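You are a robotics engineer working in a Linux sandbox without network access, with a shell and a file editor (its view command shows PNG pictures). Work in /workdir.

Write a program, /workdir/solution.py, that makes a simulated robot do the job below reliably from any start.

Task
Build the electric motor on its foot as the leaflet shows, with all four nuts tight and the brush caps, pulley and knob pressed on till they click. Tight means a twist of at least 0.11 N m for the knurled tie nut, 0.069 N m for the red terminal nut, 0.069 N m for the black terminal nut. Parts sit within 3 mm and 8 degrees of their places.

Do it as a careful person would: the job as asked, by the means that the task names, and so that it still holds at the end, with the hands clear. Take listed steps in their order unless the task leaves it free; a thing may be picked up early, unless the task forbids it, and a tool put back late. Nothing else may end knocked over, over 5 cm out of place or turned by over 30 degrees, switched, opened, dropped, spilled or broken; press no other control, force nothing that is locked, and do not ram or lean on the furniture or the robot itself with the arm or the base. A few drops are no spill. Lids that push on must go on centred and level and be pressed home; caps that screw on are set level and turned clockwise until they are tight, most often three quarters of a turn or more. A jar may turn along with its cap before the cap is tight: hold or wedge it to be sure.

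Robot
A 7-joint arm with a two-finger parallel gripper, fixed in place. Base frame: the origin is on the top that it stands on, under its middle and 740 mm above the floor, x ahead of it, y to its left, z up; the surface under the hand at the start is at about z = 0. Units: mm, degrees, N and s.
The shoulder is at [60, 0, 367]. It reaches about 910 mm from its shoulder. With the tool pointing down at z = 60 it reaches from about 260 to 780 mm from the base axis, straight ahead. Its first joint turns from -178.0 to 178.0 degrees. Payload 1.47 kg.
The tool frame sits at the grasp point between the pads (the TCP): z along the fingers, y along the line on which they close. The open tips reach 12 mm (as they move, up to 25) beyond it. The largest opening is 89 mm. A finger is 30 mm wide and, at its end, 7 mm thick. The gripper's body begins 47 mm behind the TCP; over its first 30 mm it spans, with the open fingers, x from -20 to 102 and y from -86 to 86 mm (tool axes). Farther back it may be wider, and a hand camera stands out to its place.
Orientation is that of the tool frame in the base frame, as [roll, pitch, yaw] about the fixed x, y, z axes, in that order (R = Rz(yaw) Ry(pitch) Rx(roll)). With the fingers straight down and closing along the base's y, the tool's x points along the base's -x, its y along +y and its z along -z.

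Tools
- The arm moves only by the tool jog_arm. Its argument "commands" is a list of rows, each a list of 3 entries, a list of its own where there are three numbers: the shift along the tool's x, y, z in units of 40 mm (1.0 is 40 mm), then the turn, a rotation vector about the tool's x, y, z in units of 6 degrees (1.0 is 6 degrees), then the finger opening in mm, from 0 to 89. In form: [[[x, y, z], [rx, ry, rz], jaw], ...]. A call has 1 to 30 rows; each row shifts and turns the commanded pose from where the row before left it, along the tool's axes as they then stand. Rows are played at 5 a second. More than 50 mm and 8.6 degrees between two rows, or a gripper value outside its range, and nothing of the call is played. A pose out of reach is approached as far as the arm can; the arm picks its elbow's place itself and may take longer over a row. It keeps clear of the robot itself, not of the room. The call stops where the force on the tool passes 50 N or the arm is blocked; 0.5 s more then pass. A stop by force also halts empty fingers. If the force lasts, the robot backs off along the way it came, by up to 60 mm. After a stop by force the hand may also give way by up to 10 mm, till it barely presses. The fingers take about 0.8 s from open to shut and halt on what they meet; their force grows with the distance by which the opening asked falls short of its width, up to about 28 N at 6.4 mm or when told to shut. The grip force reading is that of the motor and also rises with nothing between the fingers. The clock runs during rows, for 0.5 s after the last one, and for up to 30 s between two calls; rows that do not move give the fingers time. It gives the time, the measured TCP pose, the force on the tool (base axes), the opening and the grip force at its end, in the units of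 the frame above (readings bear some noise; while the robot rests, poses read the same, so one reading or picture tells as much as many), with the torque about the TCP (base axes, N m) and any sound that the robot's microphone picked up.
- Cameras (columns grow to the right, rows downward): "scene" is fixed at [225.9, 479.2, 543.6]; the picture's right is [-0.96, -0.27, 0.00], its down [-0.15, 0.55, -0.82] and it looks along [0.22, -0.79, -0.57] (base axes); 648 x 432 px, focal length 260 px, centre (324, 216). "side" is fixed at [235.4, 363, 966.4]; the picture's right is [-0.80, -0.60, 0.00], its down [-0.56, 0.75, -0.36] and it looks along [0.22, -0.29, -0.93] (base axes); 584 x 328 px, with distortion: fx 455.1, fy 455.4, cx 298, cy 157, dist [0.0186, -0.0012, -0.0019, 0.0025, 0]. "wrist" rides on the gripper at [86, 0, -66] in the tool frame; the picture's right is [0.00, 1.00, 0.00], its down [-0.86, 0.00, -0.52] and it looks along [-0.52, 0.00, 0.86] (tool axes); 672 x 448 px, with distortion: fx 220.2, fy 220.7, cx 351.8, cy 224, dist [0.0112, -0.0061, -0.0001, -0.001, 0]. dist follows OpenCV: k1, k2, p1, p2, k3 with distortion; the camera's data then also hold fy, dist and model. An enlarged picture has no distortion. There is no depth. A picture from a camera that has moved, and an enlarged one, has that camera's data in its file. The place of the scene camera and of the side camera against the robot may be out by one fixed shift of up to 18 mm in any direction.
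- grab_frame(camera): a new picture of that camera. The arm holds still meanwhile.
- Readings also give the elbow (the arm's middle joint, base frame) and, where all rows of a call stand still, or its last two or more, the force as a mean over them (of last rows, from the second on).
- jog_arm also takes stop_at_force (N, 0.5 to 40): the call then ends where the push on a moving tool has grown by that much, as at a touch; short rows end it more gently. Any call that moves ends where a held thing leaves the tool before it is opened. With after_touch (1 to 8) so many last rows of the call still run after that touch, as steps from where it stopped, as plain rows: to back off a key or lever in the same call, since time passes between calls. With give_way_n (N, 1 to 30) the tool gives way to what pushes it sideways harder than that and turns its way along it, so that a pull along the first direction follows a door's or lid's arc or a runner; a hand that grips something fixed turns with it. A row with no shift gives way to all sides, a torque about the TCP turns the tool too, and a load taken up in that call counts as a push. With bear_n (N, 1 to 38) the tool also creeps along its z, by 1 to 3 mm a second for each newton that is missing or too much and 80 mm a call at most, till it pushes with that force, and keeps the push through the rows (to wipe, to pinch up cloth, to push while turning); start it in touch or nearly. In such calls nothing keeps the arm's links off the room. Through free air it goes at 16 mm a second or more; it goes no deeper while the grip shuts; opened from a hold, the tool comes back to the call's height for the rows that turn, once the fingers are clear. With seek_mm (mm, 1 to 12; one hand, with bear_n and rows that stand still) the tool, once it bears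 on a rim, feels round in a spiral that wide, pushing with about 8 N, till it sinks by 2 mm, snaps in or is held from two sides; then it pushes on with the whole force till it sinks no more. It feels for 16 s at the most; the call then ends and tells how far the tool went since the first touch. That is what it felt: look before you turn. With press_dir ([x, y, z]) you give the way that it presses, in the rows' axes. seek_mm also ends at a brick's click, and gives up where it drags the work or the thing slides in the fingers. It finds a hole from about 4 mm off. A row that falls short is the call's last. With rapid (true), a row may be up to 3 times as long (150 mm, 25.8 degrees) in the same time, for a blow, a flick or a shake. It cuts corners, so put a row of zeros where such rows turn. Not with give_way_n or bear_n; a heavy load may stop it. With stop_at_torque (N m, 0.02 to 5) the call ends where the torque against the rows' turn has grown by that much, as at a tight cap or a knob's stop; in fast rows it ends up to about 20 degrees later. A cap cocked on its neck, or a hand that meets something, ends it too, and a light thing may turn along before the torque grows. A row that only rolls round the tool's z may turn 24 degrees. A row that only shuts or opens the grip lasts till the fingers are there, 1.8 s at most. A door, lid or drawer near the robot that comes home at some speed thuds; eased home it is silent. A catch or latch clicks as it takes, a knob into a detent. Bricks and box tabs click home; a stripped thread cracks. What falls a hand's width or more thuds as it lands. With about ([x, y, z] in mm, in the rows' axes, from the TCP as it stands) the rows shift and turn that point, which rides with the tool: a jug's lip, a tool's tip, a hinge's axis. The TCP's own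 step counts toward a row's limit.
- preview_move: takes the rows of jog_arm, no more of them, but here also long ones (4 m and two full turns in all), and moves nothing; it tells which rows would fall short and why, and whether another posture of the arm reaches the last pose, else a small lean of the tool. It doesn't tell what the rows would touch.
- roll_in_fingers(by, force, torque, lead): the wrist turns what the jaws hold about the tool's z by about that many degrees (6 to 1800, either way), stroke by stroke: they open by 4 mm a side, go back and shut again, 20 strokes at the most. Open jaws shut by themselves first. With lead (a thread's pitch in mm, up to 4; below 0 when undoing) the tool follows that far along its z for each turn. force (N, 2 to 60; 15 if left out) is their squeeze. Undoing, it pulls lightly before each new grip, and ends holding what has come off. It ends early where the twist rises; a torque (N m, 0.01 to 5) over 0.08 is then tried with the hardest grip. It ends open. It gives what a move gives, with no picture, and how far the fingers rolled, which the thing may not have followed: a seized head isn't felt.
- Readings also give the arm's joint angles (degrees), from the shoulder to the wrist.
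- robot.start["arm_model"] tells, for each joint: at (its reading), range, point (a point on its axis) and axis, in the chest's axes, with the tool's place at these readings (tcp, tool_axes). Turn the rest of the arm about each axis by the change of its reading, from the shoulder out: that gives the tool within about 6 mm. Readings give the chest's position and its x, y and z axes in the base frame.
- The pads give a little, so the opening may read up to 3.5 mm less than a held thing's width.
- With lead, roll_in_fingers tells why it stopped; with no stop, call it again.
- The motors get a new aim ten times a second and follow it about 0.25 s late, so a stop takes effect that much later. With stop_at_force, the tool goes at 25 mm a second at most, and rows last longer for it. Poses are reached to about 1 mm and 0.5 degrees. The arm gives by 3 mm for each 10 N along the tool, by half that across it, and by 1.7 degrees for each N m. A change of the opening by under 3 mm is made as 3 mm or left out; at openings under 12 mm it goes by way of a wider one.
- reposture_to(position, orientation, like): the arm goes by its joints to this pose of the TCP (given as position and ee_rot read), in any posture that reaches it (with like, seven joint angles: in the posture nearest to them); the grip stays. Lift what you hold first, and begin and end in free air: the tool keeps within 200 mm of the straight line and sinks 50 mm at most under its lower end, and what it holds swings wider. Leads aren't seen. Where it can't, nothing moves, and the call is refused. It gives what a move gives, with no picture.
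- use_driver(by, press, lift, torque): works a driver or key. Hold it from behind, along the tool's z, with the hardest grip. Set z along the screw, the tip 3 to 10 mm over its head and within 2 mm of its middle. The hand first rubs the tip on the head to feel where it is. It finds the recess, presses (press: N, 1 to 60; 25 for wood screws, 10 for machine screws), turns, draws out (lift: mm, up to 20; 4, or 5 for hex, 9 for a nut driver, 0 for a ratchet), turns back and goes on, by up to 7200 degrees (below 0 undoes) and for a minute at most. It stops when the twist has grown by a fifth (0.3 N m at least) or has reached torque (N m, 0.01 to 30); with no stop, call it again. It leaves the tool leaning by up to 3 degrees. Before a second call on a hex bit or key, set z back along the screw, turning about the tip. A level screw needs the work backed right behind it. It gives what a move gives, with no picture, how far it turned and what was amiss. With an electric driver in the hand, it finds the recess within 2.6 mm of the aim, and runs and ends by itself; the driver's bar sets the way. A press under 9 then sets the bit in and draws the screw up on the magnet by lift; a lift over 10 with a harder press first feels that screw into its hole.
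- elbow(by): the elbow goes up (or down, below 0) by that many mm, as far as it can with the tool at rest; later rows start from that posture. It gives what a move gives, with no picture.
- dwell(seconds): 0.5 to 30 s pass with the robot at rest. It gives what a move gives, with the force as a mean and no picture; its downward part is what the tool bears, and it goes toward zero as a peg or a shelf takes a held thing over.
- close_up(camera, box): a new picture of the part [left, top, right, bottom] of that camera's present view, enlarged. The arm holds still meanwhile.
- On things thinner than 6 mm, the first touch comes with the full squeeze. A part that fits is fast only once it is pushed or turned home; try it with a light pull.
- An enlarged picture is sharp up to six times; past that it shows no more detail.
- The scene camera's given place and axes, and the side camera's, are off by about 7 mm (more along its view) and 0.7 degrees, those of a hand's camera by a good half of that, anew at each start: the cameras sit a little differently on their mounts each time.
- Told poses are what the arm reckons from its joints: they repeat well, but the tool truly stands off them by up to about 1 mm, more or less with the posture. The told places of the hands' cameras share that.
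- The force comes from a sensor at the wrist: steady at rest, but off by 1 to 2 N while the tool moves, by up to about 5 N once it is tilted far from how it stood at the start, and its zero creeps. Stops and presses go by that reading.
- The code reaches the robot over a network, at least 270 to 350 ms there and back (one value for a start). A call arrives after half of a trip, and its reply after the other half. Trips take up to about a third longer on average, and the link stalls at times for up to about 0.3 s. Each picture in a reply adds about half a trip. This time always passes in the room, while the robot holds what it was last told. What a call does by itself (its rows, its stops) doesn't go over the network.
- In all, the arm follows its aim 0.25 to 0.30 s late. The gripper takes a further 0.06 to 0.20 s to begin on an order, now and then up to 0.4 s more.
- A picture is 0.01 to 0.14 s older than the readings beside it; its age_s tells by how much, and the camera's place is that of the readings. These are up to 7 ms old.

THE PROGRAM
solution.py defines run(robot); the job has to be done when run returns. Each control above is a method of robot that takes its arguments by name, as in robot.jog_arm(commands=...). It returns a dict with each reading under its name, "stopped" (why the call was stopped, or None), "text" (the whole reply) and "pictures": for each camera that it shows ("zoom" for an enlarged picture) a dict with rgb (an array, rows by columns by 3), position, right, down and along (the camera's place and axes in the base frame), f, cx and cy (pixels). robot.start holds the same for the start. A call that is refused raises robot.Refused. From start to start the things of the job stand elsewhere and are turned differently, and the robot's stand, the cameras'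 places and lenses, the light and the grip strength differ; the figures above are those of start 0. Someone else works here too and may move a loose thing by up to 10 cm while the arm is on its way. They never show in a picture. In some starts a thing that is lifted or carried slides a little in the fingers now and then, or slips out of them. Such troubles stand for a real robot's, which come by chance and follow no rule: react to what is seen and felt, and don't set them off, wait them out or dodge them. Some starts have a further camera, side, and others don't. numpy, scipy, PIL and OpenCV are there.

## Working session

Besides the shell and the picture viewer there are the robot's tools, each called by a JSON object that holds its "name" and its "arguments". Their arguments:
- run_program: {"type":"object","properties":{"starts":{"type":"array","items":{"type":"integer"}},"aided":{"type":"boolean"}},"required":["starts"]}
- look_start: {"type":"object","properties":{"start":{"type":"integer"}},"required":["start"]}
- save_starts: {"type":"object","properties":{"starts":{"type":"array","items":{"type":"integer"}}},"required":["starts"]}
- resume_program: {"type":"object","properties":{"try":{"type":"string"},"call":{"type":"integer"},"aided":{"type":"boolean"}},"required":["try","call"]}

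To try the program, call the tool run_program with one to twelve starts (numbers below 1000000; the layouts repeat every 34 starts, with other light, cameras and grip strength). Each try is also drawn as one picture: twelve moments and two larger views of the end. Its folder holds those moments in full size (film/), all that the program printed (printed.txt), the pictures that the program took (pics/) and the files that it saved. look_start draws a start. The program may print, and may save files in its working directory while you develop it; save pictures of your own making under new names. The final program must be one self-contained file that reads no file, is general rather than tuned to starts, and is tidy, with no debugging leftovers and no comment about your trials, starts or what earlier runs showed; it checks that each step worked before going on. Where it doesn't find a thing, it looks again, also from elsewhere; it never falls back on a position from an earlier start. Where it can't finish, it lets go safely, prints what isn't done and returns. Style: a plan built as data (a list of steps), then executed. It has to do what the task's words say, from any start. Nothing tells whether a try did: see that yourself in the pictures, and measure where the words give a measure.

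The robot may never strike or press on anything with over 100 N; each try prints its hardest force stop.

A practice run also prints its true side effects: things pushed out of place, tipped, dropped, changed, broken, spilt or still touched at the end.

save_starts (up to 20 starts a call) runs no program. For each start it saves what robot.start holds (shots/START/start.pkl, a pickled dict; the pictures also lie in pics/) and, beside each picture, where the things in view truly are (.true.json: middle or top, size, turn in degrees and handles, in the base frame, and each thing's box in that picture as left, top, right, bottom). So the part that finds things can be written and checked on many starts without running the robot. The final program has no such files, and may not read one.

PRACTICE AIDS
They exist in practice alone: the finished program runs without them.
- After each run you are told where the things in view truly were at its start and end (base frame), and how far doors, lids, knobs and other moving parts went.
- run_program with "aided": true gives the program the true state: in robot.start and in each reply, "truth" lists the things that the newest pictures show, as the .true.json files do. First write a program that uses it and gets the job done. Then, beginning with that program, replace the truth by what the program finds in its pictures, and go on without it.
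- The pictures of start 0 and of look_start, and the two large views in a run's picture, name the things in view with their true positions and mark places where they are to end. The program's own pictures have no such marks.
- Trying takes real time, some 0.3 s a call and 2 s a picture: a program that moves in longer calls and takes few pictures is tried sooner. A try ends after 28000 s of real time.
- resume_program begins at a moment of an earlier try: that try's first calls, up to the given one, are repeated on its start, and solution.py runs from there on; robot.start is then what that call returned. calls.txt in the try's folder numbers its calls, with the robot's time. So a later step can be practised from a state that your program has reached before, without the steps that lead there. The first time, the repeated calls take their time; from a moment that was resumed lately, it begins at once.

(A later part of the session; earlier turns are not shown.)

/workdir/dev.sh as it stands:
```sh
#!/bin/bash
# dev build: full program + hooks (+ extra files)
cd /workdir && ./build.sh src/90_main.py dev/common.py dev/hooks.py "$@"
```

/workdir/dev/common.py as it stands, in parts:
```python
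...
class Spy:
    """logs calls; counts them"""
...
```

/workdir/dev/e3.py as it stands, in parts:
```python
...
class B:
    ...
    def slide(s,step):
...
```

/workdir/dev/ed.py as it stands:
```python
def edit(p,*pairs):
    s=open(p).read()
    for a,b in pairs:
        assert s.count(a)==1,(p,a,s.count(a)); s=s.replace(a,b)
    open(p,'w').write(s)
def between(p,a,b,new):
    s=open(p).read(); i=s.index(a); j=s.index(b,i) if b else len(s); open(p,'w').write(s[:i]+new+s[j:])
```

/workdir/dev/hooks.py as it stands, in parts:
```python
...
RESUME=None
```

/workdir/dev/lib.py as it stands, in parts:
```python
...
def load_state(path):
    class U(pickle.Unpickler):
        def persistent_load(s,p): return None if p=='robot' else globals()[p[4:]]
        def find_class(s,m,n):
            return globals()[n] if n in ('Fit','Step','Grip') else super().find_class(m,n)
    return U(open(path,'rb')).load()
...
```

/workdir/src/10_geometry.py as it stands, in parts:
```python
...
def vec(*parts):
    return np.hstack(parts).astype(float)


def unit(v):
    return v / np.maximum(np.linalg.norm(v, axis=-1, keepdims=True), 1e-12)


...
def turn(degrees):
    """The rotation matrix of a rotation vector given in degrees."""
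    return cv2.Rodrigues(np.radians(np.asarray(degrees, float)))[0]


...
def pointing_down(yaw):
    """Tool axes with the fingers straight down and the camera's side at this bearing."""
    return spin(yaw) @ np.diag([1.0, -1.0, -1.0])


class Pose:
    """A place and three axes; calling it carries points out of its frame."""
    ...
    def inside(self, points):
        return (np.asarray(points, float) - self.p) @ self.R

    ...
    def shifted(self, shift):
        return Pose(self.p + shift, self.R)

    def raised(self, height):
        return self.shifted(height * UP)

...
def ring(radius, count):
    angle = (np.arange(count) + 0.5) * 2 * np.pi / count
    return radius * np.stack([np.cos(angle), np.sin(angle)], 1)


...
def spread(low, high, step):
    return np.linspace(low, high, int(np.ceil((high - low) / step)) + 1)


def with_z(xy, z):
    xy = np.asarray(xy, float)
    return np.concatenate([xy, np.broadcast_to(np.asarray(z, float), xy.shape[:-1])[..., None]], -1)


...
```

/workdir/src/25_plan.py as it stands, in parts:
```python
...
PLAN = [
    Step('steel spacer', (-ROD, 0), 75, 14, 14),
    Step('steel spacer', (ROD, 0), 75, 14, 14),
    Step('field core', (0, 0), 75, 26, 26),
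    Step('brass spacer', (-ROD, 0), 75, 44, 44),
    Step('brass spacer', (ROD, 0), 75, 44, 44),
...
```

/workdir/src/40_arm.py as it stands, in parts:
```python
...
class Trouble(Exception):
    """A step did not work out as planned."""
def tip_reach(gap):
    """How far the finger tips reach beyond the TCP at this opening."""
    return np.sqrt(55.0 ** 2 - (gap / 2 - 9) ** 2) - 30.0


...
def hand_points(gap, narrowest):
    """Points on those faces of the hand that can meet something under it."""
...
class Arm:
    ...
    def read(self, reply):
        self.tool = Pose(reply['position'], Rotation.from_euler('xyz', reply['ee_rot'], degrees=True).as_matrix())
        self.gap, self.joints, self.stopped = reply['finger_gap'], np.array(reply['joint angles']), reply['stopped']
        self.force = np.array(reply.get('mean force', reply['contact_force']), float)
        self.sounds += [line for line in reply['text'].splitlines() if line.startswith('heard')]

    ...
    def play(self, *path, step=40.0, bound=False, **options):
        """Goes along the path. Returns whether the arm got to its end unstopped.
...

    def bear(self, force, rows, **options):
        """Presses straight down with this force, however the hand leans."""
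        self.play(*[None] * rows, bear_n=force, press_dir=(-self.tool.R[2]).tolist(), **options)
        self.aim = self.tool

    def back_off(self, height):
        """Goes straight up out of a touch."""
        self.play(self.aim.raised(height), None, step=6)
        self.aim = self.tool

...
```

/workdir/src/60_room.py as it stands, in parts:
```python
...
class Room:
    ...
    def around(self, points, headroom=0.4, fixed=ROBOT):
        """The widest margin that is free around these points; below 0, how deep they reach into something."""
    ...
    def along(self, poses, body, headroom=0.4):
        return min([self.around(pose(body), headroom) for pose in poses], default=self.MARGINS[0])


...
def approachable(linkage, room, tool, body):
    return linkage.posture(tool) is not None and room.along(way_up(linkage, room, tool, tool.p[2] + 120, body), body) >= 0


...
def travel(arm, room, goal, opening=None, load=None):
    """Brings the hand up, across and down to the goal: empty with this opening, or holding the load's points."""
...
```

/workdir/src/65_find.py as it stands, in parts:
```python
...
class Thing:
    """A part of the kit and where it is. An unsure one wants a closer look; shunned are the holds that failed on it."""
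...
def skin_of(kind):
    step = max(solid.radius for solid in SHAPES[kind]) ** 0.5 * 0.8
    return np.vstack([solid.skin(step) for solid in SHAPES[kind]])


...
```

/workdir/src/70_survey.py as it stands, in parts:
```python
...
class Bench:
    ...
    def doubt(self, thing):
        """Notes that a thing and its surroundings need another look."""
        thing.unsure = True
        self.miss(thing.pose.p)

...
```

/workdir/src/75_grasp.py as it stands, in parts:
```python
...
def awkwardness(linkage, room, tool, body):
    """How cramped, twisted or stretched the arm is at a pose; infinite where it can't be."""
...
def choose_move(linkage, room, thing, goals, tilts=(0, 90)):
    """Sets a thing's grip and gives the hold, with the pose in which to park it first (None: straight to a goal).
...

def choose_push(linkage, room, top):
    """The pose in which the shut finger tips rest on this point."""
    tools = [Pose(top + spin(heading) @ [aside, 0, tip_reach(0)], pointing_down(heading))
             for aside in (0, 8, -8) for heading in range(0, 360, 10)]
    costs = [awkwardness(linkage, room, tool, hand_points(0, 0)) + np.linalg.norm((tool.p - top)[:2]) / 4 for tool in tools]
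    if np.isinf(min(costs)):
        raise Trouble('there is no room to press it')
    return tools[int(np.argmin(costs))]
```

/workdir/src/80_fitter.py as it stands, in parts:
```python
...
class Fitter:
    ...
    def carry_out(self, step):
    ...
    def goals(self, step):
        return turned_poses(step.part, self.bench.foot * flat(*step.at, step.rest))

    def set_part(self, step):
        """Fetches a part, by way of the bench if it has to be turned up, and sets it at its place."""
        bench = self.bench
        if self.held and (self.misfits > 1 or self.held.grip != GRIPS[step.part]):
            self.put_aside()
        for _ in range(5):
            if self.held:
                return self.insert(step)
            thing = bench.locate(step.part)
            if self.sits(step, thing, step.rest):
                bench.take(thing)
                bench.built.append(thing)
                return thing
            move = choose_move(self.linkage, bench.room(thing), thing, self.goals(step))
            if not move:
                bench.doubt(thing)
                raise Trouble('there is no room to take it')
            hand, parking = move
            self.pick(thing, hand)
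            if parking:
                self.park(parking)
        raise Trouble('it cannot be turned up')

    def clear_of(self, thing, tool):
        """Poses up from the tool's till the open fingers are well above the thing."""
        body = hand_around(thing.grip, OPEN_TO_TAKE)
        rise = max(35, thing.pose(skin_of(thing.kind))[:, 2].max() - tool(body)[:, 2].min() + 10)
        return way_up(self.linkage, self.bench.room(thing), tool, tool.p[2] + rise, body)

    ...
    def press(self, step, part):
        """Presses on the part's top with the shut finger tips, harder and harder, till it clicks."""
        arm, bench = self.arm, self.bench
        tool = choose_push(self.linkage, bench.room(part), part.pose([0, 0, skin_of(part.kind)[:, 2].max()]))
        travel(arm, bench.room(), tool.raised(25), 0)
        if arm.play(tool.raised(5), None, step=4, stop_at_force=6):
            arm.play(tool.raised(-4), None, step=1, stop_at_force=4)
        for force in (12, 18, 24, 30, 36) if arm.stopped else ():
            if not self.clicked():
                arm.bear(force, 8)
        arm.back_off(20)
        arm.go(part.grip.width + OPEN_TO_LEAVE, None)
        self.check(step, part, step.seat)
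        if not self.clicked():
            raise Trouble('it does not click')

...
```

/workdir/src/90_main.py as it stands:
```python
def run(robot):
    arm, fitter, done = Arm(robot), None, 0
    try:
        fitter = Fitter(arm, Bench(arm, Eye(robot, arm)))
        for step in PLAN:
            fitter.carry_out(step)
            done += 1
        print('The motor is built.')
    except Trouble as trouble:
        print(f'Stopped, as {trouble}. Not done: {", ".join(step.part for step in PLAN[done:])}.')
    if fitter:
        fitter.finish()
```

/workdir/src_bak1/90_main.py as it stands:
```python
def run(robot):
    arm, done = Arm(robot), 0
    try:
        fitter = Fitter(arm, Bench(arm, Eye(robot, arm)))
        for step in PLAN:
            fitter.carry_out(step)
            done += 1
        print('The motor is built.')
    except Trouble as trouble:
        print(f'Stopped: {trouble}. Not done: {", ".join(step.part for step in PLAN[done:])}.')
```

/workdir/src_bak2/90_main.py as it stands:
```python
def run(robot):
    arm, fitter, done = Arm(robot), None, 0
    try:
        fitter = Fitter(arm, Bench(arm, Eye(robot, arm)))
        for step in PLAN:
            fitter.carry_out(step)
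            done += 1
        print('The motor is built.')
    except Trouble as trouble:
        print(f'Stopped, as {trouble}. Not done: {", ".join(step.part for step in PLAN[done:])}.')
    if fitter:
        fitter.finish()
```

View /workdir/v/a.png

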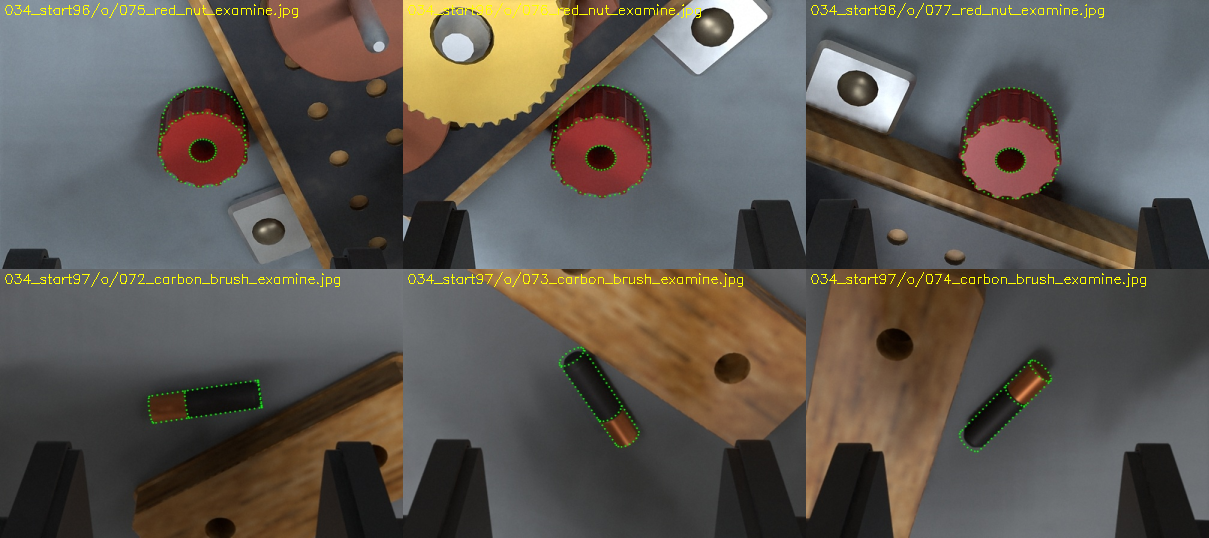

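```bash
cd /workdir && cp -r src src_bak3 && cat > /tmp/e.py <<'E'
exec(open('/workdir/dev/ed.py').read())
s=open('src/75_grasp.py').read()
i=s.index('def choose_push(')
s=s[:i]+'''def fingertips_on(top, heading, lean=0, aside=0, across=0):
    """The tool's pose with this spot of the shut finger tips on a point."""
    axes = pointing_down(heading) @ turn([0, lean, 0])
    return Pose(top - axes @ [aside, across, tip_reach(0)], axes)


def choose_push(linkage, room, top):
    """The pose in which the shut finger tips rest on this point."""
    tools = [fingertips_on(top, heading, 0, aside) for aside in (0, 8, -8) for heading in range(0, 360, 10)]
    costs = [awkwardness(linkage, room, tool, hand_points(0, 0)) + np.linalg.norm((tool.p - top)[:2]) / 4
             for tool in tools]
    if np.isinf(min(costs)):
        raise Trouble('there is no room to press it')
    return tools[int(np.argmin(costs))]


def choose_slide(linkage, room, thing, goals):
    """A pose with the shut finger tips on a hemmed-in thing, and the shift that brings it to where it can be taken."""
    skin, body = thing.pose(skin_of(thing.kind)), hand_points(0, 0)
    top = vec(skin[skin[:, 2] > skin[:, 2].max() - 0.5, :2].mean(0), skin[:, 2].max())
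    spots = [(0, aside, across) for aside in (0, 8, -8, 13, -13) for across in (0, 4, -4)]
    spots += [(lean, -16 * np.sign(lean), 0) for lean in (20, -20, 40, -40)]
    tools = [(abs(lean) + abs(aside) / 2 + abs(across), fingertips_on(top, heading, lean, aside, across))
             for lean, aside, across in spots for heading in range(0, 360, 15)]
    tools = [(drawback + awkwardness(linkage, room, tool, body), tool) for drawback, tool in tools]
    tools = [tool for cost, tool in sorted(tools, key=lambda entry: entry[0]) if np.isfinite(cost)]
    slides = []
    for shift in with_z(np.vstack([ring(length, 24) for length in (20, 40)]), 0):
        shifts = spread(0.2, 1, 0.2)[:, None] * shift
        margins = [room.around(skin + part, -1.5) for part in shifts]
        if min(margins) >= 0:
            rolling = np.linalg.norm(np.cross(thing.pose.R[:, 2], unit(shift))) * (abs(thing.pose.R[2, 2]) < 0.7)
            slides.append((20 * rolling - sum(margins), shifts))
    for _, shifts in sorted(slides, key=lambda slide: slide[0])[:8]:
        tool = next((tool for tool in tools[:60] if room.along(map(tool.shifted, shifts), body) >= 0
                     and approachable(linkage, room, tool, body)), None)
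        if tool and choose_move(linkage, room, Thing(thing.kind, thing.pose.shifted(shifts[-1])), goals):
            return tool, shifts[-1]
    raise Trouble('there is no room to take it')
'''
open('src/75_grasp.py','w').write(s)
edit('src/80_fitter.py',('''            if not move:
                bench.doubt(thing)
                raise Trouble('there is no room to take it')
            hand, parking = move
''','''            if not move:
                self.slide_out(thing, self.goals(step))
                continue
            hand, parking = move
'''),('''    def clear_of(self''','''    def touch(self, tool):
        """Brings the shut finger tips down on what is at this pose. Returns whether they met something."""
        arm = self.arm
        travel(arm, self.bench.room(), tool.raised(25), 0)
        if arm.play(tool.raised(5), None, step=4, stop_at_force=6):
            arm.play(tool.raised(-4), None, step=1, stop_at_force=4)
        return bool(arm.stopped)

    def slide_out(self, thing, goals):
        """Draws a thing into the open under the shut finger tips."""
        arm, bench = self.arm, self.bench
        bench.doubt(thing)
        tool, shift = choose_slide(self.linkage, bench.room(thing), thing, goals)
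        if self.touch(tool):
            start = arm.tool.p
            arm.play(arm.aim.shifted(shift), None, step=2, stop_at_force=12)
            thing.pose = thing.pose.shifted(vec((arm.tool.p - start)[:2], 0))
        arm.back_off(20)

    def clear_of(self'''),('''        travel(arm, bench.room(), tool.raised(25), 0)
        if arm.play(tool.raised(5), None, step=4, stop_at_force=6):
            arm.play(tool.raised(-4), None, step=1, stop_at_force=4)
        for force in (12, 18, 24, 30, 36) if arm.stopped else ():
''','''        for force in (12, 18, 24, 30, 36) if self.touch(tool) else ():
'''))
E
python3 /tmp/e.py && cat > dev/g3.py <<'E'
exec(open('/workdir/dev/lib.py').read())
import time
run,i=sys.argv[1],int(sys.argv[2]); f=load_state(f'runs/{run}/state_{i}.pkl')['f']; b=f.bench; L=f.linkage; step=PLAN[i]
if len(sys.argv)>3:
    d=load_state(f'runs/{run}/examine_{sys.argv[3]}.pkl'); th=d['thing']; b.loose=[t for t in b.loose if t.kind!=th.kind or np.linalg.norm(t.pose.p-th.pose.p)>60]+[th]
else: th=min([t for t in b.loose if t.kind==step.part],key=lambda t:np.linalg.norm(t.pose.p-b.foot.p))
room=b.room(th); t=time.time(); print(choose_move(L,room,th,f.goals(step)),time.time()-t); t=time.time()
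tool,shift=choose_slide(L,room,th,f.goals(step)); print(b.foot.inside(th.middle),b.foot.inside(tool.p),180-tool.lean,shift@b.foot.R,th.pose.R[:,2]@b.foot.R,time.time()-t)
E
python3 dev/g3.py 034_start96 16; ls runs/034_start97/state_*; python3 dev/g3.py 034_start97 11 074; grep STEP runs/034_start96/trace.txt | tail -2;  grep STEP runs/034_start97/trace.txt | tail -2; cat dev/common.py
```

```text
None 1.3321971893310547
[ 89.73 -31.67   4.48] [ 89.73 -31.67  36.26] 0.0 [ 24.32 -31.75   0.  ] [0. 0. 1.] 0.5133993625640869
runs/034_start97/state_0.pkl
runs/034_start97/state_1.pkl
runs/034_start97/state_10.pkl
runs/034_start97/state_11.pkl
runs/034_start97/state_2.pkl
runs/034_start97/state_3.pkl
runs/034_start97/state_4.pkl
runs/034_start97/state_5.pkl
runs/034_start97/state_6.pkl
runs/034_start97/state_7.pkl
runs/034_start97/state_8.pkl
runs/034_start97/state_9.pkl
None 0.8023476600646973
[-164.47   80.77    3.  ] [-164.83   80.78   30.17] 0.0 [39.65 -5.27  0.  ] [ 1.   -0.01  0.  ] 1.8454546928405762
#591 t1412 STEP 15 black nut sounds ['heard: snap']
#741 t1802 STEP 16 red nut sounds 
#618 t1399 STEP 10 carbon brush sounds 
#638 t1437 STEP 11 carbon brush sounds 
import pickle, os, time, json, glob
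np.set_printoptions(precision=2,suppress=True,linewidth=200)
class Spy:
    """logs calls; counts them"""
    Refused=None
    def __init__(s,robot,n=0): s.r=robot; s.start=robot.start; s.Refused=robot.Refused; s.n=n; s.t=0; s.log=open('calls_full.txt','w')
    def __getattr__(s,name):
        f=getattr(s.r,name)
        def g(**k):
            r=f(**k); s.n+=1; s.t=r.get('time',s.t)
            s.log.write('#%d %s %s\n'%(s.n,name,{a:(b if a!='commands' else len(b)) for a,b in k.items()}))
            if 'position' in r: s.log.write('   '+' | '.join(l for l in r['text'].split('\n') if not l.startswith('chest') and not l.startswith('truth'))[:900]+'\n')
            s.log.flush(); return r
        return g
def save_state(name,spy,**objs):
    class P(pickle.Pickler):
        def persistent_id(s,o):
            if o is spy: return 'robot'
            if isinstance(o,type) and o.__module__==Pose.__module__: return 'cls:'+o.__name__
    with open(f'state_{name}.pkl','wb') as f: P(f).dump(dict(objs,n=spy.n))
    print('STATE',name,'call',spy.n)
def load_state(path,spy):
    class U(pickle.Unpickler):
        def persistent_load(s,p): return spy if p=='robot' else globals()[p[4:]]
    d=U(open(path,'rb')).load(); spy.n=d['n']; return d
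def note(tag,view,items=()):
    im=view.rgb[:,:,::-1].copy()
    for it in items:
        pts,n=view.edges(it[1],it[0],1.0)
        for u in view.project(it[0](pts)): cv2.circle(im,tuple(np.round(u*8).astype(int)),7,it[2] if len(it)>2 else (0,255,0),-1,cv2.LINE_AA,3)
    note.n=getattr(note,'n',0)+1; os.makedirs('o',exist_ok=True); cv2.imwrite('o/%03d_%s.jpg'%(note.n,tag.replace(' ','_')),im)
```

```bash
cd /workdir && cat > dev/x_res.py <<'E'
_run2=run
def run(robot):
    global RESUME
    if robot.start['time']>1:
        _S['spy']=spy=Spy(robot)
        for p in sorted(glob.glob('/workdir/runs/%s/state_*.pkl'%RUNS),key=os.path.getmtime):
            n=p.split('state_')[1][:-4]
            line=[l for l in open(os.path.dirname(p)+'/trace.txt') if ' STEP %s '%n in l]
            if line and abs(int(line[0].split()[1][1:])-robot.start['time'])<1.5:
                if np.linalg.norm(load_state(p,spy)['f'].arm.tool.p-robot.start['position'])<1: RESUME=p; break
        else: raise SystemExit('no state')
    _run2(robot)
RUNS='0[3-9][4-9]_*'
E
./dev.sh dev/x_res.py
```

```text
2185 solution.py
```

{"name": "resume_program", "arguments": {"try": "034_start96", "call": 741}}

```text
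start 96: the program ran to its end; ended at 2344 s after 206 calls; force stops 0; side effects: none; picture: runs/035_start96/film.png
truly, at the start (base frame, mm): steel spacer middle [429.0, 523.0, 6.0], turned -115.0 degrees; brass spacer middle [176.0, 274.0, 8.0], turned -16.0 degrees; steel spacer middle [258.0, 98.0, 6.0], turned -55.0 degrees; brass spacer middle [416.0, 702.0, 8.0], turned -97.0 degrees; field core middle [93.0, 606.0, 9.0], turned -23.0 degrees; field coil middle [142.0, 432.0, 22.0], turned -174.0 degrees; motor armature middle [233.0, 495.0, 43.0], turned -44.0 degrees; brush plate middle [338.0, 135.0, 15.0], turned -98.0 degrees; carbon brush middle [328.0, 514.0, 16.0], turned -60.0 degrees; carbon brush middle [347.0, 481.0, 16.0], turned -60.0 degrees; copper switch wheel middle [195.0, 121.0, 6.0], turned 178.0 degrees; knurled tie nut middle [214.0, 167.0, 5.0], turned -116.0 degrees; knurled tie nut middle [374.0, 31.0, 5.0], turned -161.0 degrees; brush cap middle [404.0, 353.0, 8.0], turned 64.0 degrees; brush cap middle [400.0, 238.0, 8.0], turned 166.0 degrees; teal motor pulley middle [408.0, 305.0, 7.0], turned -93.0 degrees
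truly, at the end (base frame, mm): steel spacer middle [297.0, 258.0, 20.0], turned -115.0 degrees; brass spacer middle [297.0, 342.0, 52.0], turned -36.0 degrees; steel spacer middle [297.0, 342.0, 20.0], turned -25.0 degrees; brass spacer middle [297.0, 258.0, 52.0], turned -107.0 degrees; field core middle [310.0, 300.0, 35.0], turned -90.0 degrees; field coil middle [338.0, 300.0, 36.0], turned 90.0 degrees; motor armature middle [297.0, 300.0, 59.0], turned -64.0 degrees; brush plate middle [297.0, 300.0, 65.0], turned 90.0 degrees; carbon brush middle [284.0, 300.0, 68.0], turned -103.0 degrees; carbon brush middle [310.0, 300.0, 68.0], turned -54.0 degrees; copper switch wheel middle [244.0, 252.0, 23.0], turned -163.0 degrees; knurled tie nut middle [297.0, 342.0, 68.0], turned -122.0 degrees; knurled tie nut middle [297.0, 258.0, 68.0], turned -134.0 degrees; brush cap middle [310.0, 300.0, 75.0], turned -7.0 degrees; brush cap middle [284.0, 300.0, 74.0], turned 146.0 degrees; teal motor pulley middle [297.0, 300.0, 99.0], turned -84.0 degrees
```

{"name": "resume_program", "arguments": {"try": "034_start97", "call": 638}}

```text
start 97: the program ran to its end; ended at 2430 s after 412 calls; force stops 0; side effects: none; picture: runs/036_start97/film.png
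truly, at the start (base frame, mm): steel spacer middle [642.0, -219.0, 6.0], turned -20.0 degrees; brass spacer middle [337.0, -154.0, 8.0], turned -16.0 degrees; steel spacer middle [611.0, -28.0, 6.0], turned -36.0 degrees; brass spacer middle [300.0, -192.0, 8.0], turned 144.0 degrees; field core middle [477.0, -67.0, 9.0], turned -48.0 degrees; field coil middle [633.0, -156.0, 22.0], turned 6.0 degrees; motor armature middle [758.0, -439.0, 43.0], turned -108.0 degrees; brush plate middle [217.0, -261.0, 15.0], turned 179.0 degrees; carbon brush middle [648.0, -342.0, 16.0], turned -158.0 degrees; carbon brush middle [613.0, -357.0, 16.0], turned -158.0 degrees; copper switch wheel middle [345.0, -308.0, 6.0], turned -83.0 degrees; knurled tie nut middle [179.0, -378.0, 5.0], turned 148.0 degrees; knurled tie nut middle [435.0, -354.0, 5.0], turned -135.0 degrees; brush cap middle [243.0, -205.0, 8.0], turned -95.0 degrees; brush cap middle [132.0, -163.0, 8.0], turned 83.0 degrees; teal motor pulley middle [549.0, -212.0, 7.0], turned 86.0 degrees
truly, at the end (base frame, mm): steel spacer middle [492.0, -247.0, 20.0], turned -31.0 degrees; brass spacer middle [492.0, -247.0, 52.0], turned 4.0 degrees; steel spacer middle [408.0, -247.0, 20.0], turned -76.0 degrees; brass spacer middle [408.0, -247.0, 52.0], turned 67.0 degrees; field core middle [450.0, -260.0, 35.0], turned -180.0 degrees; field coil middle [450.0, -288.0, 36.0], turned 0.0 degrees; motor armature middle [450.0, -247.0, 59.0], turned -109.0 degrees; brush plate middle [450.0, -247.0, 65.0], turned 180.0 degrees; carbon brush middle [450.0, -234.0, 68.0], turned -167.0 degrees; carbon brush middle [450.0, -260.0, 68.0], turned -126.0 degrees; copper switch wheel middle [402.0, -195.0, 23.0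], turned -113.0 degrees; knurled tie nut middle [408.0, -247.0, 68.0], turned -168.0 degrees; knurled tie nut middle [492.0, -247.0, 68.0], turned -117.0 degrees; brush cap middle [450.0, -260.0, 75.0], turned -95.0 degrees; brush cap middle [450.0, -234.0, 74.0], turned 63.0 degrees; teal motor pulley middle [450.0, -247.0, 99.0], turned 36.0 degrees
```

```bash
cd /workdir && head -24 runs/035_start96/trace.txt | cut -c1-220; echo; head -40 runs/036_start97/trace.txt | cut -c1-220
```

```text
#741 t0 STEP 16 red nut sounds 
#741 t0   grip none red nut [ 90. -32.   0.]
#741 t0   grip red nut at [114. -63.   0.] tilt 0 lean 0 world 0 twist 33 margin 12 touch 9.5
#746 t1814    play {'stop_at_force': 4} part [ 89.11 -31.15  36.2 ] F [ 1.1 -2.4  1. ] gap 0.0 stopped in row 8: the force  
#764 t1846 stock missing [] low []
#776 t1871   EXAMINE red nut True o003 views 3 clarity 0.75 at [ 91.88 -35.91   0.  ] lean 0.0 was [ 92.52 -35.5    0.  ] 0.0 paint 0.4
#776 t1871   grip red nut at [ 92. -36.   0.] tilt 0 lean 0 world 0 twist 45 margin 1.5 touch 9.5
#780 t1885   fit pick o004 sup 0.69 n 143 d [-0.08  0.13  0.  ] [0. 0. 0.]
#784 t1892   fit pick o005 sup 0.68 n 126 d [ 0.05 -0.19  0.  ] [0. 0. 0.]
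#789 t1902   gauge carry red nut o006 rise -0.5 clarity 0.68 
#794 t1912    play {'stop_at_force': 4} part [-58.02 -52.36  24.29] F [ 1.5 -2.4  0.5] gap 19.9 stopped in row 8: the force  
#797 t1915   gauge check red nut o007 rise -0.5 clarity 0.66 
#797 t1915   stroke 90
#884 t2216   gauge check red nut o008 rise 0.0 clarity 0.66 
#884 t2216 STEP 17 switch wheel sounds 
#884 t2216   grip switch wheel at [ 179. -102.    0.] tilt 0 lean 10 world 10 twist -11 margin 12 touch 5.5
#888 t2226   fit pick o009 sup 0.56 n 235 d [-0.32  0.69  0.  ] [0. 0. 0.]
#893 t2235   fit pick o010 sup 0.65 n 114 d [-0.45 -0.36  0.  ] [0. 0. 0.]
#898 t2243   gauge carry switch wheel o011 rise -0.5 clarity 0.78 
#902 t2255    play {'stop_at_force': 4} part [ 47.72 -52.35  19.89] F [ 0.1 -2.2 -0.3] gap 13.7 stopped in row 24: the force 
#903 t2260    play {'bear_n': 4, 'seek_mm': 2} part [ 48.11 -52.95  16.69] F [-0.41 -2.36  3.83] gap 13.7 stopped in row 3: it sank an 
#904 t2262    play {'stop_at_force': 4} part [ 48.11 -52.94  16.69] F [ 1.1 -2.6  3.8] gap 13.7 None 
#907 t2266   gauge check switch wheel o012 rise -5.0 clarity 0.0 
#919 t2287   EXAMINE switch wheel True o015 views 3 clarity 0.59 at [ 47.79 -52.67  17.11] lean 0.0 was [ 48. -52.  17.] 0.0 paint 0.62

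#638 t0 STEP 11 carbon brush sounds 
#638 t0   grip carbon brush at [-198.   96.    4.] tilt 0 lean 0 world 0 twist 2 margin 12 touch 10.0
#642 t1444   fit pick o001 sup 0.83 n 52 d [-0.04  0.15  0.  ] [0. 0. 0.]
#647 t1452   fit pick o002 sup 0.83 n 35 d [-0.52 -0.55  0.  ] [0. 0. 0.]
#652 t1460   gauge carry carbon brush o003 rise 0.0 clarity 0.61 
#655 t1469    play {'stop_at_force': 4} part [  0.19 -12.92  58.81] F [-1.   0.7 -1.4] gap 6.0 None 
#658 t1472   gauge check carbon brush o004 rise -0.5 clarity 0.74 
#658 t1472 STEP 12 brush cap sounds 
#658 t1472   grip brush cap at [207. -42.   0.] tilt 0 lean 0 world 0 twist -32 margin 12 touch 12.0
#662 t1479   fit pick o005 sup 0.86 n 100 d [-0.2  0.4  0. ] [0. 0. 0.]
#666 t1486   fit pick o006 sup 0.81 n 80 d [-0.25  0.14  0.  ] [0. 0. 0.]
#671 t1493   gauge carry brush cap o007 rise 0.0 clarity 0.82 
#674 t1502    play {'stop_at_force': 4} part [-0.16 12.93 66.9 ] F [ 0.1  1.1 -0.3] gap 14.4 stopped in row 19: the force 
#677 t1506   gauge check brush cap o008 rise -0.5 clarity 0.79 
#682 t1516    play {'stop_at_force': 4} part [ -2.75  20.05 107.8 ] F [-0.8  0.7 -1.4] gap 0.0 stopped in row 7: the force  ['heard: snap']
#685 t1519   gauge check brush cap o009 rise 1.0 clarity 0.81 
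#685 t1519 STEP 13 brush cap sounds ['heard: snap']
#685 t1519   grip brush cap at [318. -86.   0.] tilt 0 lean 20 world 20 twist -4 margin 12 touch 9.5
#689 t1526   fit pick o010 sup 0.76 n 106 d [ 0.68 -0.71  0.  ] [0. 0. 0.]
#694 t1534   fit pick o011 sup 0.9 n 76 d [-0.35 -0.15  0.  ] [0. 0. 0.]
#699 t1543   gauge carry brush cap o012 rise 0.0 clarity 0.82 
#701 t1550    play {'stop_at_force': 4} part [ -0.64 -13.63  74.58] F [-0.4  0.2 -0.9] gap 14.4 stopped in row 13: the force 
#702 t1558    play {'bear_n': 4, 'seek_mm': 2} part [ -0.77 -13.04  66.9 ] F [-1.65  0.43  1.7 ] gap 14.4 stopped in row 3: it sank an 
#703 t1560    play {'stop_at_force': 4} part [ -1.22 -12.84  66.8 ] F [-1.1  0.2  0.8] gap 14.4 None 
#706 t1563   gauge check brush cap o013 rise -0.5 clarity 0.76 
#711 t1574    play {'stop_at_force': 4} part [  2.6  -20.56 107.8 ] F [-0.6  1.2 -0.9] gap 0.0 stopped in row 8: the force  
#712 t1576    play {'bear_n': 12} part [  2.2  -20.36 106.2 ] F [-4.99  3.55 11.3 ] gap 0.0 None ['heard: snap']
#713 t1578    play {} part [  2.9  -21.06 120.1 ] F [-0.5  1.2 -2. ] gap 0.0 None ['heard: snap']
#715 t1580   gauge check brush cap o014 rise -0.5 clarity 0.8 
#715 t1580 STEP 14 pulley sounds ['heard: snap']
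#715 t1580   grip pulley at [-99. -35.   0.] tilt 0 lean 0 world 0 twist 43 margin 3 touch 7.5
#719 t1588   fit pick o015 sup 0.73 n 222 d [ 0.27 -0.43  0.  ] [0. 0. 0.]
#724 t1596   fit pick o016 sup 0.64 n 206 d [-0.05  0.25  0.  ] [0. 0. 0.]
#729 t1603   gauge carry pulley o017 rise 0.5 clarity 0.59 
#731 t1610    play {'stop_at_force': 4} part [-0.39  0.23 93.4 ] F [-0.6  1.3  0.5] gap 26.0 None 
#734 t1613   gauge check pulley o018 rise -0.5 clarity 0.64 
#739 t1622    play {'stop_at_force': 4} part [  0.22   0.24 130.7 ] F [-1.1  1.3 -1.1] gap 0.0 stopped in row 9: the force  
#740 t1625    play {'bear_n': 12} part [ -1.77   1.35 130.3 ] F [-4.39  2.83 11.37] gap 0.0 None 
#741 t1627    play {'bear_n': 18} part [ -1.87   1.65 129.3 ] F [-6.19  4.27 16.98] gap 0.0 None ['heard: snap']
#742 t1629    play {} part [  0.62   0.24 138.6 ] F [-1.2  0.9 -1.8] gap 0.0 None ['heard: snap']
```

```bash
cd /workdir && cat > /tmp/e.py <<'E'
exec(open('/workdir/dev/ed.py').read())
edit('src/40_arm.py',('''    def bear(self, force, rows, **options):
        """Presses straight down with this force, however the hand leans."""
        self.play(*[None] * rows, bear_n=force''','''    def bear(self, force, rows, *path, **options):
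        """Presses straight down with this force, however the hand leans: for so many rows, then along the path."""
        self.play(*[None] * rows, *path, bear_n=force'''))
edit('src/80_fitter.py',('''            start = arm.tool.p
            arm.play(arm.aim.shifted(shift), None, step=2, stop_at_force=12)
            thing.pose = thing.pose.shifted(vec((arm.tool.p - start)[:2], 0))
''','''            arm.bear(4, 5, arm.aim.shifted(shift), None, step=2)
            thing.pose = thing.pose.shifted(shift)
'''))
E
python3 /tmp/e.py; cat > dev/x_a.py <<'E'
_run3=run
def run(robot):
    global RESUME, EXTRA
    if abs(robot.start['time']-1505)<2:
        RESUME='/workdir/runs/034_start97/state_11.pkl'
        def EXTRA(f):
            b=f.bench; th=load_state('/workdir/runs/034_start97/examine_074.pkl',None or _S['spy'].__class__.__new__(Spy) and _S['spy'])['thing'] if 0 else None
            class U(pickle.Unpickler):
                def persistent_load(s,p): return None if p=='robot' else globals()[p[4:]]
            th=U(open('/workdir/runs/034_start97/examine_074.pkl','rb')).load()['thing']
            b.loose=[t for t in b.loose if t.kind!='carbon brush']+[th]; f.arm.read(robot.start); f.arm.aim=f.arm.tool; f.arm.jaw=40
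            f.carry_out(PLAN[11])
        return _run2(robot)
    PLAN[17:]=[]
    _run3(robot)
E
./dev.sh dev/x_res.py dev/x_a.py
```

```text
2201 solution.py
```

{"name": "resume_program", "arguments": {"try": "034_start96", "call": 741}}

```text
start 96: the program ran to its end; ended at 2215 s after 143 calls; force stops 0; side effects: none; picture: runs/037_start96/film.png
truly, at the start (base frame, mm): steel spacer middle [429.0, 523.0, 6.0], turned -115.0 degrees; brass spacer middle [176.0, 274.0, 8.0], turned -16.0 degrees; steel spacer middle [258.0, 98.0, 6.0], turned -55.0 degrees; brass spacer middle [416.0, 702.0, 8.0], turned -97.0 degrees; field core middle [93.0, 606.0, 9.0], turned -23.0 degrees; field coil middle [142.0, 432.0, 22.0], turned -174.0 degrees; motor armature middle [233.0, 495.0, 43.0], turned -44.0 degrees; brush plate middle [338.0, 135.0, 15.0], turned -98.0 degrees; carbon brush middle [328.0, 514.0, 16.0], turned -60.0 degrees; carbon brush middle [347.0, 481.0, 16.0], turned -60.0 degrees; copper switch wheel middle [195.0, 121.0, 6.0], turned 178.0 degrees; knurled tie nut middle [214.0, 167.0, 5.0], turned -116.0 degrees; knurled tie nut middle [374.0, 31.0, 5.0], turned -161.0 degrees; brush cap middle [404.0, 353.0, 8.0], turned 64.0 degrees; brush cap middle [400.0, 238.0, 8.0], turned 166.0 degrees; teal motor pulley middle [408.0, 305.0, 7.0], turned -93.0 degrees
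truly, at the end (base frame, mm): brass spacer middle [297.0, 342.0, 52.0], turned -36.0 degrees; steel spacer middle [297.0, 342.0, 20.0], turned -25.0 degrees; brass spacer middle [297.0, 258.0, 52.0], turned -107.0 degrees; field core middle [310.0, 300.0, 35.0], turned -90.0 degrees; field coil middle [338.0, 300.0, 36.0], turned 90.0 degrees; motor armature middle [297.0, 300.0, 59.0], turned -64.0 degrees; brush plate middle [297.0, 300.0, 65.0], turned 90.0 degrees; copper switch wheel middle [195.0, 121.0, 6.0], turned 178.0 degrees; knurled tie nut middle [297.0, 342.0, 68.0], turned -122.0 degrees; knurled tie nut middle [297.0, 258.0, 68.0], turned -134.0 degrees; brush cap middle [310.0, 300.0, 75.0], turned -7.0 degrees; brush cap middle [284.0, 300.0, 74.0], turned 146.0 degrees; teal motor pulley middle [297.0, 300.0, 99.0], turned -84.0 degrees; cream switch knob middle [432.0, 433.0, 7.0], turned 2.0 degrees; red terminal nut middle [245.0, 358.0, 25.0], turned -132.0 degrees; black terminal nut middle [245.0, 314.0, 25.0], turned 111.0 degrees
```

{"name": "resume_program", "arguments": {"try": "034_start97", "call": 679}}

```text
start 97: the program crashed; ended at 4206 s after 1756 calls; force stops 0; side effects: none; picture: runs/038_start97/film.png
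truly, at the start (base frame, mm): steel spacer middle [642.0, -219.0, 6.0], turned -20.0 degrees; brass spacer middle [337.0, -154.0, 8.0], turned -16.0 degrees; steel spacer middle [611.0, -28.0, 6.0], turned -36.0 degrees; brass spacer middle [300.0, -192.0, 8.0], turned 144.0 degrees; field core middle [477.0, -67.0, 9.0], turned -48.0 degrees; field coil middle [633.0, -156.0, 22.0], turned 6.0 degrees; motor armature middle [758.0, -439.0, 43.0], turned -108.0 degrees; brush plate middle [217.0, -261.0, 15.0], turned 179.0 degrees; carbon brush middle [648.0, -342.0, 16.0], turned -158.0 degrees; carbon brush middle [613.0, -357.0, 16.0], turned -158.0 degrees; copper switch wheel middle [345.0, -308.0, 6.0], turned -83.0 degrees; knurled tie nut middle [179.0, -378.0, 5.0], turned 148.0 degrees; knurled tie nut middle [435.0, -354.0, 5.0], turned -135.0 degrees; brush cap middle [243.0, -205.0, 8.0], turned -95.0 degrees; brush cap middle [132.0, -163.0, 8.0], turned 83.0 degrees; teal motor pulley middle [549.0, -212.0, 7.0], turned 86.0 degrees
truly, at the end (base frame, mm): brass spacer middle [408.0, -247.0, 52.0], turned 67.0 degrees; field core middle [450.0, -260.0, 35.0], turned -180.0 degrees; field coil middle [450.0, -288.0, 36.0], turned 0.0 degrees; motor armature middle [450.0, -247.0, 59.0], turned -109.0 degrees; brush plate middle [450.0, -247.0, 65.0], turned 180.0 degrees; carbon brush middle [451.0, -234.0, 68.0], turned 168.0 degrees; carbon brush middle [450.0, -260.0, 68.0], turned -126.0 degrees; copper switch wheel middle [345.0, -308.0, 6.0], turned -83.0 degrees; knurled tie nut middle [408.0, -247.0, 68.0], turned -168.0 degrees; knurled tie nut middle [492.0, -247.0, 68.0], turned -117.0 degrees; brush cap middle [243.0, -205.0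, 8.0], turned -95.0 degrees; brush cap middle [132.0, -163.0, 8.0], turned 83.0 degrees; teal motor pulley middle [549.0, -212.0, 7.0], turned 86.0 degrees; cream switch knob middle [711.0, -78.0, 7.0], turned 131.0 degrees; red terminal nut middle [243.0, -103.0, 6.0], turned -46.0 degrees; black terminal nut middle [352.0, -193.0, 6.0], turned 0.0 degrees
The carbon brush: it is not to be seen.
The carbon brush: it is not to be seen.
The carbon brush: there is no room to take it.
The carbon brush: it is not to be seen.
The carbon brush: it is not to be seen.
The carbon brush: it is not to be seen.
The carbon brush: it is not to be seen.
The carbon brush: it is not to be seen.
Traceback (most recent call last):
  File "solution.py", line 2199, in run
    return _run2(robot)
  File "solution.py", line 2165, in run
    if 'EXTRA' in globals(): return EXTRA(f)
                                    ~~~~~^^^
  File "solution.py", line 2198, in EXTRA
    f.carry_out(PLAN[11])
    ~~~~~~~~~~~^^^^^^^^^^
  File "solution.py", line 2100, in g
    r=f(*a,**k)
  File "solution.py", line 1770, in carry_out
    raise Trouble(f'the {step.part} could not be fitted')
<run_path>.Trouble: the carbon brush could not be fitted
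```

```bash
cd /workdir && head -14 runs/037_start96/trace.txt | cut -c1-220; echo; head -40 runs/038_start97/trace.txt | cut -c1-220
```

```text
#741 t0 STEP 16 red nut sounds 
#741 t0   grip none red nut [ 90. -32.   0.]
#741 t0   grip red nut at [114. -63.   0.] tilt 0 lean 0 world 0 twist 33 margin 12 touch 9.5
#746 t1816    play {'stop_at_force': 4} part [ 89.61 -31.45  36.4 ] F [ 1.2 -2.2  0.9] gap 0.0 stopped in row 7: the force  
#747 t1822    play {'bear_n': 4} part [113.19 -62.77  36.2 ] F [ 1.8 -1.5  3.4] gap 0.0 None 
#764 t1848 stock missing [] low [('red nut', [114.0, -63.0, 0.0], 0)]
#776 t1872   EXAMINE red nut True o003 views 3 clarity 0.76 at [112.85 -63.36   0.  ] lean 0.0 was [114.05 -63.43   0.  ] 0.0 paint 0.54
#776 t1872   grip red nut at [113. -63.   0.] tilt 0 lean 0 world 0 twist 43 margin 12 touch 9.5
#780 t1884   fit pick o004 sup 0.73 n 158 d [ 0.24 -0.13  0.  ] [0. 0. 0.]
#784 t1891   fit pick o005 sup 0.73 n 149 d [0.19 0.05 0.  ] [0. 0. 0.]
#789 t1900   gauge carry red nut o006 rise 0.0 clarity 0.71 
#794 t1910    play {'stop_at_force': 4} part [-57.84 -52.04  24.  ] F [ 0.2 -2.7  0.9] gap 19.7 stopped in row 8: the force  
#797 t1913   gauge check red nut o007 rise -0.5 clarity 0.63 
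#797 t1913   stroke 90

#638 t0 STEP 11 carbon brush sounds 
#638 t0   grip none carbon brush [-177.   81.    3.]
#638 t0   grip carbon brush at [-137.   76.    3.] tilt 90 lean 45 world 45 twist 32 margin 6 touch 2.75
#643 t1519    play {'stop_at_force': 4} part [-164.97   81.16   28.3 ] F [-0.6  1.1  1.4] gap 0.0 None 
#660 t1543 stock missing [] low [('carbon brush', [-79.0, 56.0, 0.0], 0)]
#672 t1570   EXAMINE carbon brush False o003 views 3 clarity 0.0 at [-78.6   56.15   0.  ] lean 0.0 was [-78.6   56.15   0.  ] 0.0 paint 0.0
#688 t1599 stock missing ['carbon brush'] low []
#768 t1707 stock missing ['carbon brush'] low []
#844 t1811 stock missing ['carbon brush'] low []
#844 t1811 TROUBLE it is not to be seen in locate set_part carry_out [360. 140. 330.] 88.8 None
#926 t1924 stock missing ['carbon brush'] low []
#1002 t2030 stock missing ['carbon brush'] low []
#1002 t2030 TROUBLE it is not to be seen in locate set_part carry_out [360. 140. 330.] 88.8 None
#1084 t2144 stock missing ['carbon brush'] low []
#1160 t2250 stock missing [] low [('carbon brush', [12.0, 56.0, 38.0], 180)]
#1172 t2284   EXAMINE carbon brush False o006 views 3 clarity 0.16 at [12.41 56.48 38.  ] lean 180.0 was [12.41 56.48 38.  ] 180.0 paint 0.47
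#1188 t2316 stock missing [] low [('carbon brush', [265.0, 33.0, 3.0], 90)]
#1200 t2345   EXAMINE carbon brush False o009 views 3 clarity 0.0 at [265.2   32.61   2.91] lean 90.0 was [265.2   32.61   2.91] 90.0 paint 0.0
#1216 t2373 stock missing [] low [('carbon brush', [44.0, 56.0, 38.0], 180)]
#1228 t2400   EXAMINE carbon brush False o012 views 3 clarity 0.02 at [43.71 55.94 38.  ] lean 180.0 was [43.71 55.94 38.  ] 180.0 paint 0.1
#1244 t2433 stock missing [] low [('carbon brush', [263.0, -3.0, 0.0], 0)]
#1256 t2462   EXAMINE carbon brush False o015 views 3 clarity 0.0 at [262.56  -3.01   0.  ] lean 0.0 was [262.56  -3.01   0.  ] 0.0 paint 0.0
#1272 t2489 stock missing [] low [('carbon brush', [20.0, 57.0, 38.0], 180)]
#1284 t2514   EXAMINE carbon brush True o018 views 3 clarity 0.42 at [14.57 51.29 10.17] lean 0.0 was [19.76 57.32 38.  ] 180.0 paint 0.19
#1284 t2514   grip none carbon brush [15. 51. 10.]
#1284 t2514 TROUBLE there is no room to take it in choose_slide slide_out set_part [ 2. 71. 88.] 40.0 None
#1302 t2553 stock missing ['carbon brush'] low []
#1382 t2661 stock missing ['carbon brush'] low []
#1458 t2769 stock missing ['carbon brush'] low []
#1458 t2769 TROUBLE it is not to be seen in locate set_part carry_out [360. 140. 330.] 88.8 None
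#1540 t2881 stock missing ['carbon brush'] low []
#1616 t2988 stock missing [] low [('carbon brush', [30.0, 58.0, 38.0], 180)]
#1628 t3021   EXAMINE carbon brush True o021 views 3 clarity 0.48 at [25.95 59.54 36.41] lean 180.0 was [29.53 58.11 38.  ] 180.0 paint 0.43
#1628 t3021   grip none carbon brush [26. 60. 36.]
#1628 t3021   grip carbon brush at [41. 96. 36.] tilt 180 lean 152 world 28 twist 14 margin 12 touch 7.0 PARK [ 52. 117.   5.] tilt 90 fall 1.79
#1633 t3061    play {'stop_at_force': 4} part [26.42 72.41 57.1 ] F [-1.1  2.5 -1.8] gap 0.0 None 
#1650 t3085 stock missing [] low [('carbon brush', [191.0, 32.0, 0.0], 0)]
#1662 t3113   EXAMINE carbon brush False o024 views 3 clarity 0.0 at [190.92  31.86   0.  ] lean 0.0 was [190.92  31.86   0.  ] 0.0 paint 0.0
#1678 t3144 stock missing [] low [('carbon brush', [-10.0, 57.0, 38.0], 180)]
#1690 t3170   EXAMINE carbon brush False o027 views 3 clarity 0.19 at [-9.88 56.83 38.  ] lean 180.0 was [-9.88 56.83 38.  ] 180.0 paint 0.39
```

```bash
cd /workdir && cat dev/x_sab.py; ls dev
```

```text
# practice only: tips / flips / drops a part before its step, then hides it from the program
def _tip(f,thing,tilt):
    b,L=f.bench,f.linkage; room=b.room(thing); kind=thing.kind; body=hand_around(thing.grip,OPEN_TO_TAKE)
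    holds=pinches(room,thing) if not thing.upright or GRIPS[kind].closing is not None else plain_holds(room,thing)
    rk=[(d*.1+set_down(thing,h,tilt)[1]+awkwardness(L,room,thing.pose*h,body),h) for d,h in holds if set_down(thing,h,tilt)[1]<12]
    spots=parking_spots(L,room,thing); _R.shuffle(spots)
    for c,h in sorted(rk,key=lambda e:e[0])[:25]:
        if np.isfinite(c) and takeable(L,room,thing,h):
            p=next(parkings(L,room,thing,h,tilt,spots),None)
            if p: f.pick(thing,h); f.park(p); return True
def _drop(f,thing,H):
    arm,b=f.arm,f.bench; hand,_=choose_move(f.linkage,b.room(thing),thing,turned_poses(thing.kind,thing.pose)); f.pick(thing,hand)
    arm.go(f.linkage.within_reach(arm.aim.raised(H))); d=unit(vec((b.foot.p-arm.aim.p)[:2],0))@spin(_R.uniform(-60,60)); w=GRIPS[thing.kind].width
    rows,goal=arm.rows([arm.aim.shifted(45*d)],15)
    for r in rows[1:]: r[2]=min(w+25,89)
    arm.read(arm.robot.jog_arm(commands=rows)); arm.aim=arm.tool; arm.jaw=min(w+25,89); f.held=None; b.miss(arm.tool.p); f.withdraw()
def _sab(f,step):
    global _R
    b=f.bench; i=PLAN.index(step); _R=np.random.default_rng(int(abs(b.foot.p[0]*100))+i); mode=SAB(i,step,_R)
    if not mode: return
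    try:
        thing=b.locate(step.part); tr('SAB',mode,step.part)
        if mode=='drop': return _drop(f,thing,_R.uniform(90,130))
        if not _tip(f,thing,90): return tr('SAB cannot')
        b.examine(thing)
        if mode=='flip' and _tip(f,thing,180): tr('SAB flipped')
        tr('SAB done',b.foot.inside(thing.pose.p),thing.pose.lean)
        b.loose.remove(thing); b.miss(thing.pose.p)
    except Trouble as t: tr('SAB failed',t); f.withdraw()
_co=Fitter.carry_out
def _co2(f,step):
    _S['fitter']=f; _sab(f,step); _co(f,step)
Fitter.carry_out=_co2
ba0.py
cache.py
cam0.py
common.py
e1.py
e2.py
e3.py
e4.py
e5.py
ed.py
f1.py
f2.py
f3.py
f4.py
f5.py
f6.py
f7.py
feet.pkl
g1.py
g2.py
g3.py
h1.py
h2.py
holds.pkl
hooks.py
l1.py
l2.py
lib.py
m1.py
m2.py
m3.py
m4.py
m5.py
m6.py
r.py
r1.py
s1.py
st1.py
t1.py
t2.py
t_foot.py
w1.py
w2.py
x0.py
x_007.npy
x_a.py
x_drop.py
x_flip.py
x_probe.py
x_res.py
x_sab.py
x_survey.py
```

```bash
cd /workdir && ./dev.sh
```

```text
2169 solution.py
```

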